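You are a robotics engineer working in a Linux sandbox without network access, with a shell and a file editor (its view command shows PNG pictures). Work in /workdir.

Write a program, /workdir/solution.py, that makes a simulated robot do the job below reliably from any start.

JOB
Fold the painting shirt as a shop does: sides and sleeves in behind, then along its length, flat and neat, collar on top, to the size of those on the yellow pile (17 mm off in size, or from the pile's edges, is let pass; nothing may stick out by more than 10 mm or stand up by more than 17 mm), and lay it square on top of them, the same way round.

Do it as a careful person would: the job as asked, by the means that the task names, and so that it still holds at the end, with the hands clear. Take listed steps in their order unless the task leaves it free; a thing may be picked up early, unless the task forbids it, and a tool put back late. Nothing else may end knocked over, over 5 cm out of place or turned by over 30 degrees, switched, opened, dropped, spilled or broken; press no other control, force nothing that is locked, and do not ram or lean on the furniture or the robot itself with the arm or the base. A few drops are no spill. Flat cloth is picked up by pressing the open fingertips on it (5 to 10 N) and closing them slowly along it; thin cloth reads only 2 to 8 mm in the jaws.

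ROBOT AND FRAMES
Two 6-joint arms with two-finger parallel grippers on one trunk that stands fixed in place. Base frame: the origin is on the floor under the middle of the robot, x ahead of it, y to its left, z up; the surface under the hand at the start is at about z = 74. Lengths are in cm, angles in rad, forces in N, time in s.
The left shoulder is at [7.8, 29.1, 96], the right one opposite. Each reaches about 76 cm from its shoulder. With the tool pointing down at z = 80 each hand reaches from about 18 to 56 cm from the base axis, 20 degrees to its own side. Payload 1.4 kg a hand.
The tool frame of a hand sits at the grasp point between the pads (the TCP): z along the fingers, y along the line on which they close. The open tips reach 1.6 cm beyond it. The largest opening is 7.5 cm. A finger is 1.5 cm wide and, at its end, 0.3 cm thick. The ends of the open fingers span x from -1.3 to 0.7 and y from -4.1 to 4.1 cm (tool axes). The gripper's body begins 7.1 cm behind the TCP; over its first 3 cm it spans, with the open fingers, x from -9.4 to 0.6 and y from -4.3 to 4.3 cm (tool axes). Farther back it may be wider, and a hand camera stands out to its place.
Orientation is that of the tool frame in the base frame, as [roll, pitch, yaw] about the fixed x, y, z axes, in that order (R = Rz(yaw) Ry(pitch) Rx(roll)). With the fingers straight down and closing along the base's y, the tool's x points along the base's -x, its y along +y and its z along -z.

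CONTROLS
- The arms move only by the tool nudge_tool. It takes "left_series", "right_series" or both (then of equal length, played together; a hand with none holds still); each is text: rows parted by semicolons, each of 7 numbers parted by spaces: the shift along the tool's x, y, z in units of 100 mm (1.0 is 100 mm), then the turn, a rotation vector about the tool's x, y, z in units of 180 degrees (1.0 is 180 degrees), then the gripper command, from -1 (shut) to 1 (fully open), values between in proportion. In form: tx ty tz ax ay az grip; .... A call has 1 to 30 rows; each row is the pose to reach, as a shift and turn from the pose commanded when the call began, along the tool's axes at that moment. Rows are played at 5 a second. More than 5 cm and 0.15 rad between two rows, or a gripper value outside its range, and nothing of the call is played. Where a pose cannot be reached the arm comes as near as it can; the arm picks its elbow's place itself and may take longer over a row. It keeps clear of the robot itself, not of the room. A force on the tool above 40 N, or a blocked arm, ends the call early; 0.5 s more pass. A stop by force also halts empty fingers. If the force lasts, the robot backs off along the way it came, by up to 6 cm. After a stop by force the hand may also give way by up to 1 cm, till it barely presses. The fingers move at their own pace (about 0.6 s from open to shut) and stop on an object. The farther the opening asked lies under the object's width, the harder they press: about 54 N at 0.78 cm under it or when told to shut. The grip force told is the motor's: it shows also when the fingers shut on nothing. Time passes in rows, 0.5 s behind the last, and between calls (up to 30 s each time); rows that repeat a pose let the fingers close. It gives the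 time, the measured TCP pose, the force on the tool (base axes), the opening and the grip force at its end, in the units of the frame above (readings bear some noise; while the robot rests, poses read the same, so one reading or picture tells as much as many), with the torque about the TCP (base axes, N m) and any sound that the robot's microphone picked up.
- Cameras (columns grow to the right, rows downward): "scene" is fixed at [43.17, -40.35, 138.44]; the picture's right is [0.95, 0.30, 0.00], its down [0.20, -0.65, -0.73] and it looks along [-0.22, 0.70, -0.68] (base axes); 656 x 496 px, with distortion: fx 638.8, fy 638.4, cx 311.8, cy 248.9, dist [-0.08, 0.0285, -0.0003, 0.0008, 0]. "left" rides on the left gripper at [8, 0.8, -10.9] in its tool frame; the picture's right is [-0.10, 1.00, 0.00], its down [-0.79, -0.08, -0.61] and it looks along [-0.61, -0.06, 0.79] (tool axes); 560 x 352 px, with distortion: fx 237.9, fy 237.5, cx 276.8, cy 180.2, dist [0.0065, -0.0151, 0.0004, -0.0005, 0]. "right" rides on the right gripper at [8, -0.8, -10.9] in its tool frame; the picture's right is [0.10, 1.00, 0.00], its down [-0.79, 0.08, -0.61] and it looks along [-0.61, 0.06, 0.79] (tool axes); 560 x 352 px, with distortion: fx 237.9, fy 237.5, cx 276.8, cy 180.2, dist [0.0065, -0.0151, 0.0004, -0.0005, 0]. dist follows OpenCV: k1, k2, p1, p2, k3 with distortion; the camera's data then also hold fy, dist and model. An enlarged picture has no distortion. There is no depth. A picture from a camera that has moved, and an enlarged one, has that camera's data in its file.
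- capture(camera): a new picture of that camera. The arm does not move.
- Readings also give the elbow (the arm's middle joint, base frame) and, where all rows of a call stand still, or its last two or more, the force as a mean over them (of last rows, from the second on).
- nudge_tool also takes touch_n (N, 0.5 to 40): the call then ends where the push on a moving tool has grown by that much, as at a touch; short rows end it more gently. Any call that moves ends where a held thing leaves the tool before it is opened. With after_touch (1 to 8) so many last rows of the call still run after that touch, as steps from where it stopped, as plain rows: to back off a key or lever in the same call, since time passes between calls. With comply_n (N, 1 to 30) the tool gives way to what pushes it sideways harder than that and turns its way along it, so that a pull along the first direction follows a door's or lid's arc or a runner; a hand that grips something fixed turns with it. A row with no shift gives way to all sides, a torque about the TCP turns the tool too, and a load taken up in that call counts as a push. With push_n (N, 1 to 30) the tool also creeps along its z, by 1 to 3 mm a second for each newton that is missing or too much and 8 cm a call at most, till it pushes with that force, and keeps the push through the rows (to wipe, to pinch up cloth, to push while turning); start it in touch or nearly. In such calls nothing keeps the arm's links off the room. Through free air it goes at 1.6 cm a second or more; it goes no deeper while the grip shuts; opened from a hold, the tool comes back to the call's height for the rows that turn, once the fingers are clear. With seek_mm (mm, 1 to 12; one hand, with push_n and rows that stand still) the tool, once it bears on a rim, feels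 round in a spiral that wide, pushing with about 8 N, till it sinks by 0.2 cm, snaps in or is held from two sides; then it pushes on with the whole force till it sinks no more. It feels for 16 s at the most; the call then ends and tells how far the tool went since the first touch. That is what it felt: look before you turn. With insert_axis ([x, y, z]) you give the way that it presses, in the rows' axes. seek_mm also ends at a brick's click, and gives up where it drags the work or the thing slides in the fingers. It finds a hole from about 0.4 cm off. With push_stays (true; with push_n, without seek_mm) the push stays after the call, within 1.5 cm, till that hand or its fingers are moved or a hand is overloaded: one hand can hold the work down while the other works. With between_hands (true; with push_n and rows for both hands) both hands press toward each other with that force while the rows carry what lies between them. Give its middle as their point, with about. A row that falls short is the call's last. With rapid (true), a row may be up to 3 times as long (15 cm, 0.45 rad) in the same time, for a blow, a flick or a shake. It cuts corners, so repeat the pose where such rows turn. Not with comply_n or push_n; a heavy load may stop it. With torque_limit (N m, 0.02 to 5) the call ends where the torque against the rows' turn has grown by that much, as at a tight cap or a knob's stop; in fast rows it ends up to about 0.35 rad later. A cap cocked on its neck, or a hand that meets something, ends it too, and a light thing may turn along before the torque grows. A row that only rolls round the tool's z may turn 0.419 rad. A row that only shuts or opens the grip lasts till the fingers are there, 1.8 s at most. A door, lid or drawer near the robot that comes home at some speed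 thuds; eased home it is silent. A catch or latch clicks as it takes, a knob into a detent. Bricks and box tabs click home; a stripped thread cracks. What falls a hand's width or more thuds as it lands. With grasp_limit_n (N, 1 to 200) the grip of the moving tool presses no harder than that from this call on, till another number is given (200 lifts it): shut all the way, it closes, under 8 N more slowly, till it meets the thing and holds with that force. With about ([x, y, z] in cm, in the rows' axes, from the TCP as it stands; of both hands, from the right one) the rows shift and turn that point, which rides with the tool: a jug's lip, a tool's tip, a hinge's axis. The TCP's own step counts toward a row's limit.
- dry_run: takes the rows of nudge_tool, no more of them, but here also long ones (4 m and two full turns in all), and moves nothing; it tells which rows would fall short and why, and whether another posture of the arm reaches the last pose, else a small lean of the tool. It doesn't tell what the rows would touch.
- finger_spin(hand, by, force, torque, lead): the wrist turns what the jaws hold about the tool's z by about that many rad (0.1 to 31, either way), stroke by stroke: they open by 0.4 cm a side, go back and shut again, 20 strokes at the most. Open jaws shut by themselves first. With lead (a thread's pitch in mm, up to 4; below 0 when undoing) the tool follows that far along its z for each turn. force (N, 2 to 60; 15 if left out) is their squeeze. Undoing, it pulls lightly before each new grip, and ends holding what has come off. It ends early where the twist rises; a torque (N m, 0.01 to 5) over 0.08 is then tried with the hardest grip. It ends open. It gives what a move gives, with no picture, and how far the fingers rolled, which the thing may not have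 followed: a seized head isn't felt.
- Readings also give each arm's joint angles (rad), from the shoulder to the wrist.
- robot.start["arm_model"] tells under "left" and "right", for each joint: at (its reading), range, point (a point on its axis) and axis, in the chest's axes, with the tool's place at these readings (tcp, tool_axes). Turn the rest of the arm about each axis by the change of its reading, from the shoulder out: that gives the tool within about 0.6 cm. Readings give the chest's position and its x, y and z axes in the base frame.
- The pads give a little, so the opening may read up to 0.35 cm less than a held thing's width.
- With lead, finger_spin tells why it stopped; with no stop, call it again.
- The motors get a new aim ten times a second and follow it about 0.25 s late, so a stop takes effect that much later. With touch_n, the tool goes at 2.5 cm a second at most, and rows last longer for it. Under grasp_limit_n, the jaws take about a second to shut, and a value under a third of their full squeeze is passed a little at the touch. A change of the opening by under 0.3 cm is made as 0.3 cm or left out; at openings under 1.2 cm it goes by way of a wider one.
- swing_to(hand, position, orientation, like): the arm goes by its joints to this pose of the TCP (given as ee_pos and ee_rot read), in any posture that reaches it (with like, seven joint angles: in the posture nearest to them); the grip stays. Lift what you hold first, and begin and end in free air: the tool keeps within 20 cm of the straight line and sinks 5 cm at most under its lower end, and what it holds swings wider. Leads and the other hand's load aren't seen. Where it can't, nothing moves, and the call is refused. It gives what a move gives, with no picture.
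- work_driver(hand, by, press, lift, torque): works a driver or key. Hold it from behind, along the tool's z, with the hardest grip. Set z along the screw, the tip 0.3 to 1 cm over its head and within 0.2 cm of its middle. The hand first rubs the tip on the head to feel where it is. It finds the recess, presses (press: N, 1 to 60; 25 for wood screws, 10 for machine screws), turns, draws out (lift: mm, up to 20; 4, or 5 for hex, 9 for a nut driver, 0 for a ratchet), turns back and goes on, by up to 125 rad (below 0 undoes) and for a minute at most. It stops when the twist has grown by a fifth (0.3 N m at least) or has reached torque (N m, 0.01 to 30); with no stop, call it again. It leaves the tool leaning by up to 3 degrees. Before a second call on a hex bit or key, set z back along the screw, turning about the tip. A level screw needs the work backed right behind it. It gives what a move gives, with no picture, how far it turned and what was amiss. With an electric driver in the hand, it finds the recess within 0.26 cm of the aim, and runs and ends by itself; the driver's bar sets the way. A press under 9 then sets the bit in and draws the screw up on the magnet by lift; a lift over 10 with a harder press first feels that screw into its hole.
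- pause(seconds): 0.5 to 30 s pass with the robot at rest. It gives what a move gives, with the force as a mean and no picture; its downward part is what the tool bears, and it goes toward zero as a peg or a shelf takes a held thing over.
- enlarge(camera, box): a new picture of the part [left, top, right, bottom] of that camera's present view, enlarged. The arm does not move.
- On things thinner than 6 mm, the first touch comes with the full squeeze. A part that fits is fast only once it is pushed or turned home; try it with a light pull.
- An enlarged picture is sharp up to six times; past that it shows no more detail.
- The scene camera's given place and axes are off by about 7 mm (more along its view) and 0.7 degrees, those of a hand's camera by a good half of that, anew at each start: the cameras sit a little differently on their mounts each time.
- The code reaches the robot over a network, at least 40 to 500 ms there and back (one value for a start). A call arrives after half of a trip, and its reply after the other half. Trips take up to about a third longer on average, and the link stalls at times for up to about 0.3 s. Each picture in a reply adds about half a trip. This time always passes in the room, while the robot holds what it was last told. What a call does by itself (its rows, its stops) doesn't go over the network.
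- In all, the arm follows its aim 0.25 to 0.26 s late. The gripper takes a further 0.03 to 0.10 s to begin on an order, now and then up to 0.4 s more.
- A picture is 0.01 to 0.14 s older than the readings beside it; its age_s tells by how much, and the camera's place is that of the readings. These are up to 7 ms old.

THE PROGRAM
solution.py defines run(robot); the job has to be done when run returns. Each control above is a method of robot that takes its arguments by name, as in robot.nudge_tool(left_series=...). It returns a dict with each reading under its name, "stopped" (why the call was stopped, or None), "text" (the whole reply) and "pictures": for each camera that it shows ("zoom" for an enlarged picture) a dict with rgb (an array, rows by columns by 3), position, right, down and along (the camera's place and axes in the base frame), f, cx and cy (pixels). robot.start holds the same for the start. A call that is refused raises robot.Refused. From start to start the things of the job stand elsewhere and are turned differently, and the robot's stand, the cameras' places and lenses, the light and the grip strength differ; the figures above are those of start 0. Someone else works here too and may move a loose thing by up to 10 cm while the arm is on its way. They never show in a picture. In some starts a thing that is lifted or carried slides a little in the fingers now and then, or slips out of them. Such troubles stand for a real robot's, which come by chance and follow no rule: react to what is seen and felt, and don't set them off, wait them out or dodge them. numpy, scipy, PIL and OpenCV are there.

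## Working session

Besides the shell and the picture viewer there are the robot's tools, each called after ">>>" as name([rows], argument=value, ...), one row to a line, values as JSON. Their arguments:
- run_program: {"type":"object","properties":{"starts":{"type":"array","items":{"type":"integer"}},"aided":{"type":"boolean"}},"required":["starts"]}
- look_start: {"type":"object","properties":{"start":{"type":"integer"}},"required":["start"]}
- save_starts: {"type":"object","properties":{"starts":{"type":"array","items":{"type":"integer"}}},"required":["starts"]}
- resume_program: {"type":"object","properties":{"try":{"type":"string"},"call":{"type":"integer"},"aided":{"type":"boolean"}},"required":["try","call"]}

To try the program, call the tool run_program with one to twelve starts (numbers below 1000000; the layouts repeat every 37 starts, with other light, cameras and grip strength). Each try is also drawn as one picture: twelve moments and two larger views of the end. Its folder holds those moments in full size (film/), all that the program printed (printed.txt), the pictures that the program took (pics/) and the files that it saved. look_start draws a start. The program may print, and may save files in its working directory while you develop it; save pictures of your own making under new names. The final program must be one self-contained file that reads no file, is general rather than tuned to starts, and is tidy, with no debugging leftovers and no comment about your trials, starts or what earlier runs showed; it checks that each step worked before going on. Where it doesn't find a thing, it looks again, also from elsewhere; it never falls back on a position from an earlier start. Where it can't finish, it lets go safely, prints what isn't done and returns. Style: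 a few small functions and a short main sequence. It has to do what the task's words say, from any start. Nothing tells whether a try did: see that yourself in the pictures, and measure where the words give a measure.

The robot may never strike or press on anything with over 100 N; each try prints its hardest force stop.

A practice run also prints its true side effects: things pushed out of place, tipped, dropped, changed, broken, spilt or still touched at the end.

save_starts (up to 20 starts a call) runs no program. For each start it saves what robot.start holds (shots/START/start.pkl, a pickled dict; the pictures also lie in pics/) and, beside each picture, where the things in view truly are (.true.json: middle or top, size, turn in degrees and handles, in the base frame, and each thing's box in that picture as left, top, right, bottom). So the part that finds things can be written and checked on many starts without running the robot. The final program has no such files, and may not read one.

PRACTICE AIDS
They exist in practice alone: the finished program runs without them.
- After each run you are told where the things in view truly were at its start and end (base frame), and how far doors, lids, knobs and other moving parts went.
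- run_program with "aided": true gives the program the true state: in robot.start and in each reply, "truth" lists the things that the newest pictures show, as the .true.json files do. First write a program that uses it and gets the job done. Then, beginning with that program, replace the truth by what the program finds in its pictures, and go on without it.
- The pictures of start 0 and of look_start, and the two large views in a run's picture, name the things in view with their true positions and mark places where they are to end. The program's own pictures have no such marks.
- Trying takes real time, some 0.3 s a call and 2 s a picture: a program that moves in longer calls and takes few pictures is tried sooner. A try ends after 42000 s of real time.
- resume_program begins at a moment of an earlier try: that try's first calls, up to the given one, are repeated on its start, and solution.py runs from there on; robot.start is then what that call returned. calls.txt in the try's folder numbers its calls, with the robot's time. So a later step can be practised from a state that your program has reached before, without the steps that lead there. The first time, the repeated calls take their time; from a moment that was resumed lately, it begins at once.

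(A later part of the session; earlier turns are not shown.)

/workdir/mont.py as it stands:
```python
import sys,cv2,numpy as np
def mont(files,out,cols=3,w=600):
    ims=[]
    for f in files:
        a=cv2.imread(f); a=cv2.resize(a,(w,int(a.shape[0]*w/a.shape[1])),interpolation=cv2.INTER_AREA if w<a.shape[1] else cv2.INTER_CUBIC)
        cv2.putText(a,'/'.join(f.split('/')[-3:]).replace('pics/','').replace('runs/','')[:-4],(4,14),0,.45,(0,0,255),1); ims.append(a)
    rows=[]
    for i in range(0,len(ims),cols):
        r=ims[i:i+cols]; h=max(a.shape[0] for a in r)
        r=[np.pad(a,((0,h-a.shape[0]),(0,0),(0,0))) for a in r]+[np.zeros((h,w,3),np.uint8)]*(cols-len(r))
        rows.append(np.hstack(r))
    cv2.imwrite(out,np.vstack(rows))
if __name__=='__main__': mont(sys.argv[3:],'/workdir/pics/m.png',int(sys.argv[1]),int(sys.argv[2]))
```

>>> run_program(starts=[23,32,14,22,25,8,31,17,20,7,0,34], aided=true)

```text
start 23: the program ran to its end; ended at 40 s after 35 calls; force stops 0; side effects: none; picture: runs/008_start23/film.png
truly, at the start (base frame, cm): painting shirt middle [43.9, 2.6, 74.2], its own corners (two of the hem, then the upper outer ends) [[18.6, 15.8, 74.2], [23.3, -17.1, 74.2], [58.8, -20.8, 74.3], [51.7, 29.2, 74.3]], the middle of its top edge [64.0, 5.5, 74.2], 100% lying open; folded painting shirt middle [31.0, -32.4, 77.1], turned -90.0 degrees; folded painting shirt middle [32.0, -32.1, 75.0], turned -92.0 degrees
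truly, at the end (base frame, cm): painting shirt middle [43.9, 2.6, 74.2], its own corners (two of the hem, then the upper outer ends) [[18.6, 15.8, 74.2], [23.3, -17.1, 74.2], [58.8, -20.8, 74.3], [51.7, 29.2, 74.3]], the middle of its top edge [64.0, 5.5, 74.2], 100% lying open; folded painting shirt middle [31.0, -32.4, 77.1], turned -90.0 degrees; folded painting shirt middle [32.0, -32.1, 75.0], turned -92.0 degrees

start 32: the program ran to its end; ended at 74 s after 78 calls; force stops 0; side effects: none; picture: runs/008_start32/film.png
truly, at the start (base frame, cm): painting shirt middle [45.7, 1.2, 74.2], its own corners (two of the hem, then the upper outer ends) [[19.7, 13.0, 74.2], [26.3, -19.7, 74.2], [61.9, -21.2, 74.3], [51.9, 28.2, 74.2]], the middle of its top edge [65.6, 5.2, 74.2], 100% lying open; folded painting shirt middle [33.0, -45.5, 77.1], turned -117.0 degrees; folded painting shirt middle [33.8, -45.1, 75.0], turned -119.0 degrees
truly, at the end (base frame, cm): painting shirt middle [39.5, 2.5, 74.7], its own corners (two of the hem, then the upper outer ends) [[35.9, -20.5, 74.2], [47.0, -19.8, 74.1], [38.2, 14.2, 74.5], [42.2, 13.7, 74.1]], the middle of its top edge [38.3, 22.1, 74.2], 59% lying open; folded painting shirt middle [33.0, -45.5, 77.1], turned -117.0 degrees; folded painting shirt middle [33.8, -45.1, 75.0], turned -119.0 degrees

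start 14: the program ran to its end; ended at 33 s after 37 calls; force stops 0; side effects: sh tee is still touched; picture: runs/008_start14/film.png
truly, at the start (base frame, cm): painting shirt middle [47.1, 0.0, 74.2], its own corners (two of the hem, then the upper outer ends) [[21.2, 11.9, 74.2], [27.6, -20.8, 74.2], [63.2, -22.5, 74.3], [53.5, 27.0, 74.3]], the middle of its top edge [67.0, 3.9, 74.2], 100% lying open; folded painting shirt middle [45.3, -45.6, 77.1], turned -114.0 degrees; folded painting shirt middle [46.2, -45.2, 75.0], turned -117.0 degrees
truly, at the end (base frame, cm): painting shirt middle [47.2, 0.0, 74.2], its own corners (two of the hem, then the upper outer ends) [[21.3, 12.0, 74.2], [27.6, -20.7, 74.3], [63.2, -22.5, 74.3], [53.7, 26.8, 74.2]], the middle of its top edge [67.1, 3.8, 74.2], 100% lying open

start 22: the program ran to its end; ended at 125 s after 79 calls; force stops 0; side effects: none; picture: runs/008_start22/film.png
truly, at the start (base frame, cm): painting shirt middle [45.9, 0.9, 74.2], its own corners (two of the hem, then the upper outer ends) [[20.2, 13.3, 74.2], [26.0, -19.5, 74.2], [61.5, -22.0, 74.3], [52.9, 27.7, 74.3]], the middle of its top edge [65.9, 4.4, 74.2], 100% lying open; folded painting shirt middle [32.9, -40.6, 77.1], turned -112.0 degrees; folded painting shirt middle [33.8, -40.2, 75.0], turned -115.0 degrees
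truly, at the end (base frame, cm): painting shirt middle [38.8, 1.2, 74.7], its own corners (two of the hem, then the upper outer ends) [[33.3, -21.3, 74.2], [42.4, -21.1, 74.1], [36.1, 11.9, 74.8], [39.6, 11.1, 74.1]], the middle of its top edge [39.6, 20.9, 74.2], 56% lying open; folded painting shirt middle [32.9, -40.6, 77.1], turned -112.0 degrees; folded painting shirt middle [33.8, -40.2, 75.0], turned -115.0 degrees

start 25: the program ran to its end; ended at 33 s after 35 calls; force stops 0; side effects: none; picture: runs/008_start25/film.png
truly, at the start (base frame, cm): painting shirt middle [43.1, 6.0, 74.2], its own corners (two of the hem, then the upper outer ends) [[17.0, 17.6, 74.2], [23.8, -15.0, 74.2], [59.5, -16.3, 74.3], [49.2, 33.1, 74.3]], the middle of its top edge [63.0, 10.2, 74.2], 100% lying open; folded painting shirt middle [35.4, -41.6, 77.1], turned -77.0 degrees; folded painting shirt middle [36.5, -40.4, 75.0], turned -80.0 degrees
truly, at the end (base frame, cm): painting shirt middle [43.1, 6.0, 74.2], its own corners (two of the hem, then the upper outer ends) [[17.0, 17.6, 74.2], [23.8, -15.0, 74.2], [59.5, -16.3, 74.3], [49.2, 33.1, 74.3]], the middle of its top edge [63.0, 10.2, 74.2], 100% lying open; folded painting shirt middle [35.4, -41.6, 77.1], turned -77.0 degrees; folded painting shirt middle [36.5, -40.4, 75.0], turned -80.0 degrees

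start 8: the program ran to its end; ended at 53 s after 39 calls; force stops 0; side effects: sh tee is still touched; picture: runs/008_start8/film.png
truly, at the start (base frame, cm): painting shirt middle [47.2, 1.3, 74.2], its own corners (two of the hem, then the upper outer ends) [[19.1, 6.1, 74.2], [33.6, -23.8, 74.2], [68.5, -16.4, 74.3], [46.5, 29.0, 74.3]], the middle of its top edge [65.4, 10.1, 74.2], 100% lying open; folded painting shirt middle [34.0, -45.3, 77.1], turned -120.0 degrees; folded painting shirt middle [34.8, -45.0, 75.0], turned -123.0 degrees
truly, at the end (base frame, cm): painting shirt middle [46.9, 1.8, 74.3], its own corners (two of the hem, then the upper outer ends) [[20.1, 4.7, 74.2], [32.3, -22.1, 74.2], [67.5, -15.6, 74.2], [48.3, 27.6, 74.3]], the middle of its top edge [64.9, 11.0, 74.2], 98% lying open

start 31: the program ran to its end; ended at 29 s after 35 calls; force stops 0; side effects: none; picture: runs/008_start31/film.png
truly, at the start (base frame, cm): painting shirt middle [46.0, 4.4, 74.2], its own corners (two of the hem, then the upper outer ends) [[21.5, 19.0, 74.2], [24.4, -14.2, 74.2], [59.6, -19.8, 74.3], [55.3, 30.5, 74.3]], the middle of its top edge [66.2, 6.1, 74.2], 100% lying open; folded painting shirt middle [37.5, -32.8, 77.1], turned -84.0 degrees; folded painting shirt middle [38.7, -32.0, 75.0], turned -87.0 degrees
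truly, at the end (base frame, cm): painting shirt middle [46.0, 4.4, 74.2], its own corners (two of the hem, then the upper outer ends) [[21.5, 19.0, 74.2], [24.4, -14.2, 74.2], [59.6, -19.8, 74.3], [55.3, 30.5, 74.3]], the middle of its top edge [66.2, 6.1, 74.2], 100% lying open; folded painting shirt middle [37.5, -32.8, 77.1], turned -84.0 degrees; folded painting shirt middle [38.7, -32.0, 75.0], turned -87.0 degrees

start 17: the program ran to its end; ended at 63 s after 62 calls; force stops 0; side effects: sh tee is still touched; picture: runs/008_start17/film.png
truly, at the start (base frame, cm): painting shirt middle [46.2, 0.1, 74.2], its own corners (two of the hem, then the upper outer ends) [[19.0, 8.8, 74.2], [29.3, -22.9, 74.2], [64.8, -20.4, 74.3], [49.3, 27.6, 74.3]], the middle of its top edge [65.5, 6.3, 74.2], 100% lying open; folded painting shirt middle [34.7, -46.4, 77.1], turned -107.0 degrees; folded painting shirt middle [35.7, -46.3, 75.0], turned -109.0 degrees
truly, at the end (base frame, cm): painting shirt middle [49.0, 0.7, 74.5], its own corners (two of the hem, then the upper outer ends) [[52.4, -21.7, 74.8], [36.3, -20.7, 74.1], [29.9, 10.7, 74.1], [45.7, 12.6, 74.9]], the middle of its top edge [52.6, 20.5, 74.2], 73% lying open; folded painting shirt middle [35.7, -46.3, 75.0], turned -109.0 degrees; folded painting shirt middle [34.7, -46.4, 77.1], turned -107.0 degrees

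start 20: the program ran to its end; ended at 31 s after 35 calls; force stops 0; side effects: none; picture: runs/008_start20/film.png
truly, at the start (base frame, cm): painting shirt middle [42.2, 13.9, 74.2], its own corners (two of the hem, then the upper outer ends) [[20.3, 32.2, 74.2], [17.9, -1.0, 74.2], [51.8, -12.1, 74.3], [55.5, 38.2, 74.3]], the middle of its top edge [62.4, 12.4, 74.2], 100% lying open; folded painting shirt middle [36.1, -37.0, 77.1], turned -87.0 degrees; folded painting shirt middle [37.2, -36.4, 75.0], turned -90.0 degrees
truly, at the end (base frame, cm): painting shirt middle [42.2, 13.9, 74.2], its own corners (two of the hem, then the upper outer ends) [[20.3, 32.2, 74.2], [17.9, -1.0, 74.2], [51.8, -12.1, 74.3], [55.5, 38.2, 74.3]], the middle of its top edge [62.4, 12.4, 74.2], 100% lying open; folded painting shirt middle [36.1, -37.0, 77.1], turned -87.0 degrees; folded painting shirt middle [37.2, -36.4, 75.0], turned -90.0 degrees

start 7: the program ran to its end; ended at 29 s after 35 calls; force stops 0; side effects: none; picture: runs/008_start7/film.png
truly, at the start (base frame, cm): painting shirt middle [44.4, 13.0, 74.2], its own corners (two of the hem, then the upper outer ends) [[22.4, 31.1, 74.2], [20.2, -2.1, 74.2], [54.2, -13.0, 74.3], [57.5, 37.4, 74.3]], the middle of its top edge [64.6, 11.6, 74.2], 100% lying open; folded painting shirt middle [32.8, -21.8, 77.1], turned -91.0 degrees; folded painting shirt middle [33.8, -21.6, 75.0], turned -94.0 degrees
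truly, at the end (base frame, cm): painting shirt middle [44.4, 13.0, 74.2], its own corners (two of the hem, then the upper outer ends) [[22.4, 31.1, 74.2], [20.2, -2.1, 74.2], [54.2, -13.0, 74.3], [57.5, 37.4, 74.3]], the middle of its top edge [64.6, 11.6, 74.2], 100% lying open; folded painting shirt middle [32.8, -21.8, 77.1], turned -91.0 degrees; folded painting shirt middle [33.8, -21.6, 75.0], turned -94.0 degrees

start 0: the program ran to its end; ended at 82 s after 78 calls; force stops 0; side effects: none; picture: runs/008_start0/film.png
truly, at the start (base frame, cm): painting shirt middle [44.9, 9.9, 74.2], its own corners (two of the hem, then the upper outer ends) [[18.2, 20.0, 74.2], [26.8, -12.2, 74.2], [62.5, -11.6, 74.3], [49.5, 37.2, 74.3]], the middle of its top edge [64.5, 15.1, 74.2], 100% lying open; folded painting shirt middle [33.4, -36.1, 77.1], turned -114.0 degrees; folded painting shirt middle [34.3, -35.6, 75.0], turned -116.0 degrees
truly, at the end (base frame, cm): painting shirt middle [31.2, 0.4, 74.8], its own corners (two of the hem, then the upper outer ends) [[34.9, -20.1, 75.5], [30.7, -21.7, 75.1], [36.4, 10.8, 75.8], [27.2, 9.0, 76.0]], the middle of its top edge [31.5, 20.1, 74.2], 45% lying open; folded painting shirt middle [33.4, -36.1, 77.1], turned -114.0 degrees

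start 34: the program ran to its end; ended at 64 s after 51 calls; force stops 0; side effects: none; picture: runs/008_start34/film.png
truly, at the start (base frame, cm): painting shirt middle [43.5, 11.2, 74.2], its own corners (two of the hem, then the upper outer ends) [[17.1, 22.0, 74.2], [24.8, -10.4, 74.2], [60.5, -10.8, 74.3], [48.8, 38.4, 74.3]], the middle of its top edge [63.2, 15.8, 74.2], 100% lying open; folded painting shirt middle [34.5, -37.1, 77.1], turned -106.0 degrees; folded painting shirt middle [35.5, -37.1, 75.0], turned -108.0 degrees
truly, at the end (base frame, cm): painting shirt middle [33.1, 2.2, 74.4], its own corners (two of the hem, then the upper outer ends) [[46.4, -20.3, 74.2], [28.8, -20.6, 75.5], [36.9, 13.7, 74.8], [53.6, 13.8, 74.1]], the middle of its top edge [28.8, 21.8, 74.2], 76% lying open; folded painting shirt middle [34.5, -37.1, 77.1], turned -106.0 degrees; folded painting shirt middle [35.5, -37.1, 75.0], turned -108.0 degrees
```

```bash
cd /workdir; for d in runs/008_*; do echo "## $d"; grep -v -e "^miss" -e "^left" -e "^right" -e "^gap" -e chest -e "^A[lu]" -e "^Bup" $d/log.txt | cut -c1-150; done
```

```text
## runs/008_start0
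('t', 4, 10, 1.5, 0)
press left -0.40 0.92 9.3 right -0.40 0.14 8.6
shut 35.7 left 0.30 [ 1.1 -0.4  0.9] right 0.30 [-0.2 -0.2  0.1]
[0.28, 0.3]
Adn t 45.9 corners [[46.4, -21.0], [29.5, -20.9], [38.8, 12.8], [54.6, 12.5], [30.4, 21.4]] top 76.7
A t 52.5 corners [[46.4, -21.0], [29.8, -20.9], [38.8, 12.8], [54.6, 12.5], [30.4, 21.4]] top 76.4
press left -0.40 0.48 10.0 right -0.40 0.01 3.8
press left -0.40 0.45 8.3 right -0.78 -0.01 7.7
shut 63.8 left 0.15 [-0.   0.4  0.5] right 0.23 [-0.2 -0.2 -0. ]
[0.15, 0.2]
Bdn t 68.9 corners [[35.4, -19.2], [30.6, -21.7], [36.4, 10.8], [28.1, 9.9], [31.6, 20.1]] top 79.0
B t 80.5 corners [[34.9, -20.1], [30.7, -21.7], [36.4, 10.8], [27.2, 9.0], [31.5, 20.1]] top 78.5
real 503.63991475105286
## runs/008_start14
('u', 2, 8, 0)
STOP t: 32.7
FAIL a move ended early: out of reach
real 35.343807220458984
## runs/008_start17
('a', 4, 8, 2.2, 0)
press left -0.40 0.29 6.6 right -0.40 0.41 11.3
shut 36.8 left 0.33 [ 0.5 -0.2  0.4] right 0.30 [-0.3  0.2  0.4]
[0.3, 0.3]
Adn t 47.0 corners [[52.5, -21.7], [35.9, -21.4], [30.0, 10.7], [46.0, 13.1], [53.1, 20.9]] top 77.3
A t 54.5 corners [[52.3, -21.5], [35.9, -21.4], [30.0, 10.7], [46.0, 13.1], [53.0, 20.9]] top 76.8
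press left -0.40 0.04 8.0 right -0.40 -0.10 6.2
STOP t: 63.2
stopped in row 2 (left hand): the held thing left the tool; the commanded pose is now the measured one
FAIL a move ended early: stopped in row 2 (left hand): the held thing left the tool; the commanded pose is now the measured one
real 276.9768033027649
## runs/008_start20
('t', 4, 8, 1, 1.57)
FAIL it found no way there; nothing moved
real 35.64129400253296
## runs/008_start22
('u', 3, 12, 0.5)
press left -0.40 0.44 6.5 right -0.40 0.45 9.1
press left -0.84 0.32 12.1 right -0.57 0.38 10.4
shut 55.5 left 0.41 [ 0.4 -0.2  0.3] right 0.60 [-0.4  0.1  0.4]
[0.35, 0.28]
Adn t 70.1 corners [[32.9, -21.4], [52.5, -22.4], [62.4, 11.8], [39.2, 11.7], [37.9, 21.2]] top 76.5
A t 79.1 corners [[32.9, -21.4], [52.5, -22.4], [62.4, 11.7], [39.2, 11.6], [37.8, 21.1]] top 76.1
press left -0.40 0.02 9.6 right -0.40 0.17 9.2
press left -0.54 -0.00 11.4 right -0.57 0.02 12.9
shut 98.9 left 0.57 [ 0.  -0.3  0.1] right 0.25 [ 0.1 -0.3  0.1]
[0.32, 0.25]
Bdn t 107.8 corners [[33.3, -21.4], [42.7, -21.1], [36.2, 11.9], [39.6, 11.1], [39.7, 20.9]] top 76.7
B t 122.0 corners [[33.3, -21.3], [42.4, -21.1], [36.1, 11.9], [39.6, 11.1], [39.6, 20.9]] top 76.7
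real 684.6603095531464
## runs/008_start23
('u', 3, 8, 0.5)
FAIL it found no way there; nothing moved
real 35.325464963912964
## runs/008_start25
('u', 3, 5, 0)
FAIL it found no way there; nothing moved
real 31.61941885948181
## runs/008_start31
('a', 3, 8, 1, 0)
FAIL it found no way there; nothing moved
real 30.25874400138855
## runs/008_start32
('u', 4.5, 8, 0.5)
press left -0.40 0.11 8.9 right -0.40 0.43 6.0
shut 34.9 left 0.34 [ 0.3 -0.1  0.3] right 0.31 [-0.3  0.1  0.4]
[0.34, 0.31]
Adn t 44.3 corners [[34.4, -20.5], [51.9, -20.0], [60.5, 14.2], [40.8, 14.0], [35.4, 22.3]] top 76.9
A t 50.8 corners [[34.4, -20.4], [51.9, -20.0], [60.5, 14.2], [40.8, 14.0], [35.4, 22.3]] top 76.0
press left -0.40 -0.20 3.3 right -0.40 0.04 6.5
press left -0.68 -0.20 6.2 right -0.49 -0.05 9.0
shut 60.8 left 0.34 [ 0.3 -0.4 -0.2] right 0.39 [ 0.3 -0.2 -0. ]
[0.34, 0.39]
Bdn t 66.3 corners [[35.9, -20.5], [47.1, -19.8], [38.2, 14.2], [42.2, 13.7], [38.4, 22.2]] top 77.3
B t 72.5 corners [[35.9, -20.5], [47.0, -19.8], [38.2, 14.2], [42.2, 13.7], [38.3, 22.1]] top 76.5
real 418.0701837539673
## runs/008_start34
('t', 3, 8, 2.2, 1.57)
press left -0.40 0.65 8.2 right -0.40 0.24 9.8
shut 46.1 left 0.35 [ 1.1 -0.3  0.8] right 0.43 [-0.1  0.1  0.2]
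[0.32, 0.41]
Adn t 57.5 corners [[46.5, -20.3], [28.9, -20.8], [36.9, 13.6], [53.6, 13.8], [28.8, 21.7]] top 76.5
STOP t: 64.0
FAIL a move ended early: out of reach
real 386.89195561408997
## runs/008_start7
('t', 3, 8, 1, 0)
FAIL it found no way there; nothing moved
real 30.99346899986267
## runs/008_start8
('u', 4, 10, 0.5)
press left -0.40 0.18 6.0 right -0.40 0.41 12.3
press left -0.70 0.05 9.6 right -0.28 0.48 9.9
STOP t: 52.4
stopped in row 5 (right hand): the held thing left the tool; the commanded pose is now the measured one
FAIL a move ended early: stopped in row 5 (right hand): the held thing left the tool; the commanded pose is now the measured one
real 103.12451958656311
```

```bash
cd /workdir; grep -h "out of reach," runs/008_*/log.txt; python3 mont.py 4 480 runs/008_start32/s[0-9]*.png runs/008_start32/top_*.png
```

```text
right hand out of reach, approached as far as the arm can: row 1 (row 1: the arm would meet the robot's body; short by 0.5 cm and 0.0 rad)
left hand out of reach, approached as far as the arm can: row 3 (row 3: the arm would meet the robot's body; short by 1.7 cm and 0.07 rad)
```

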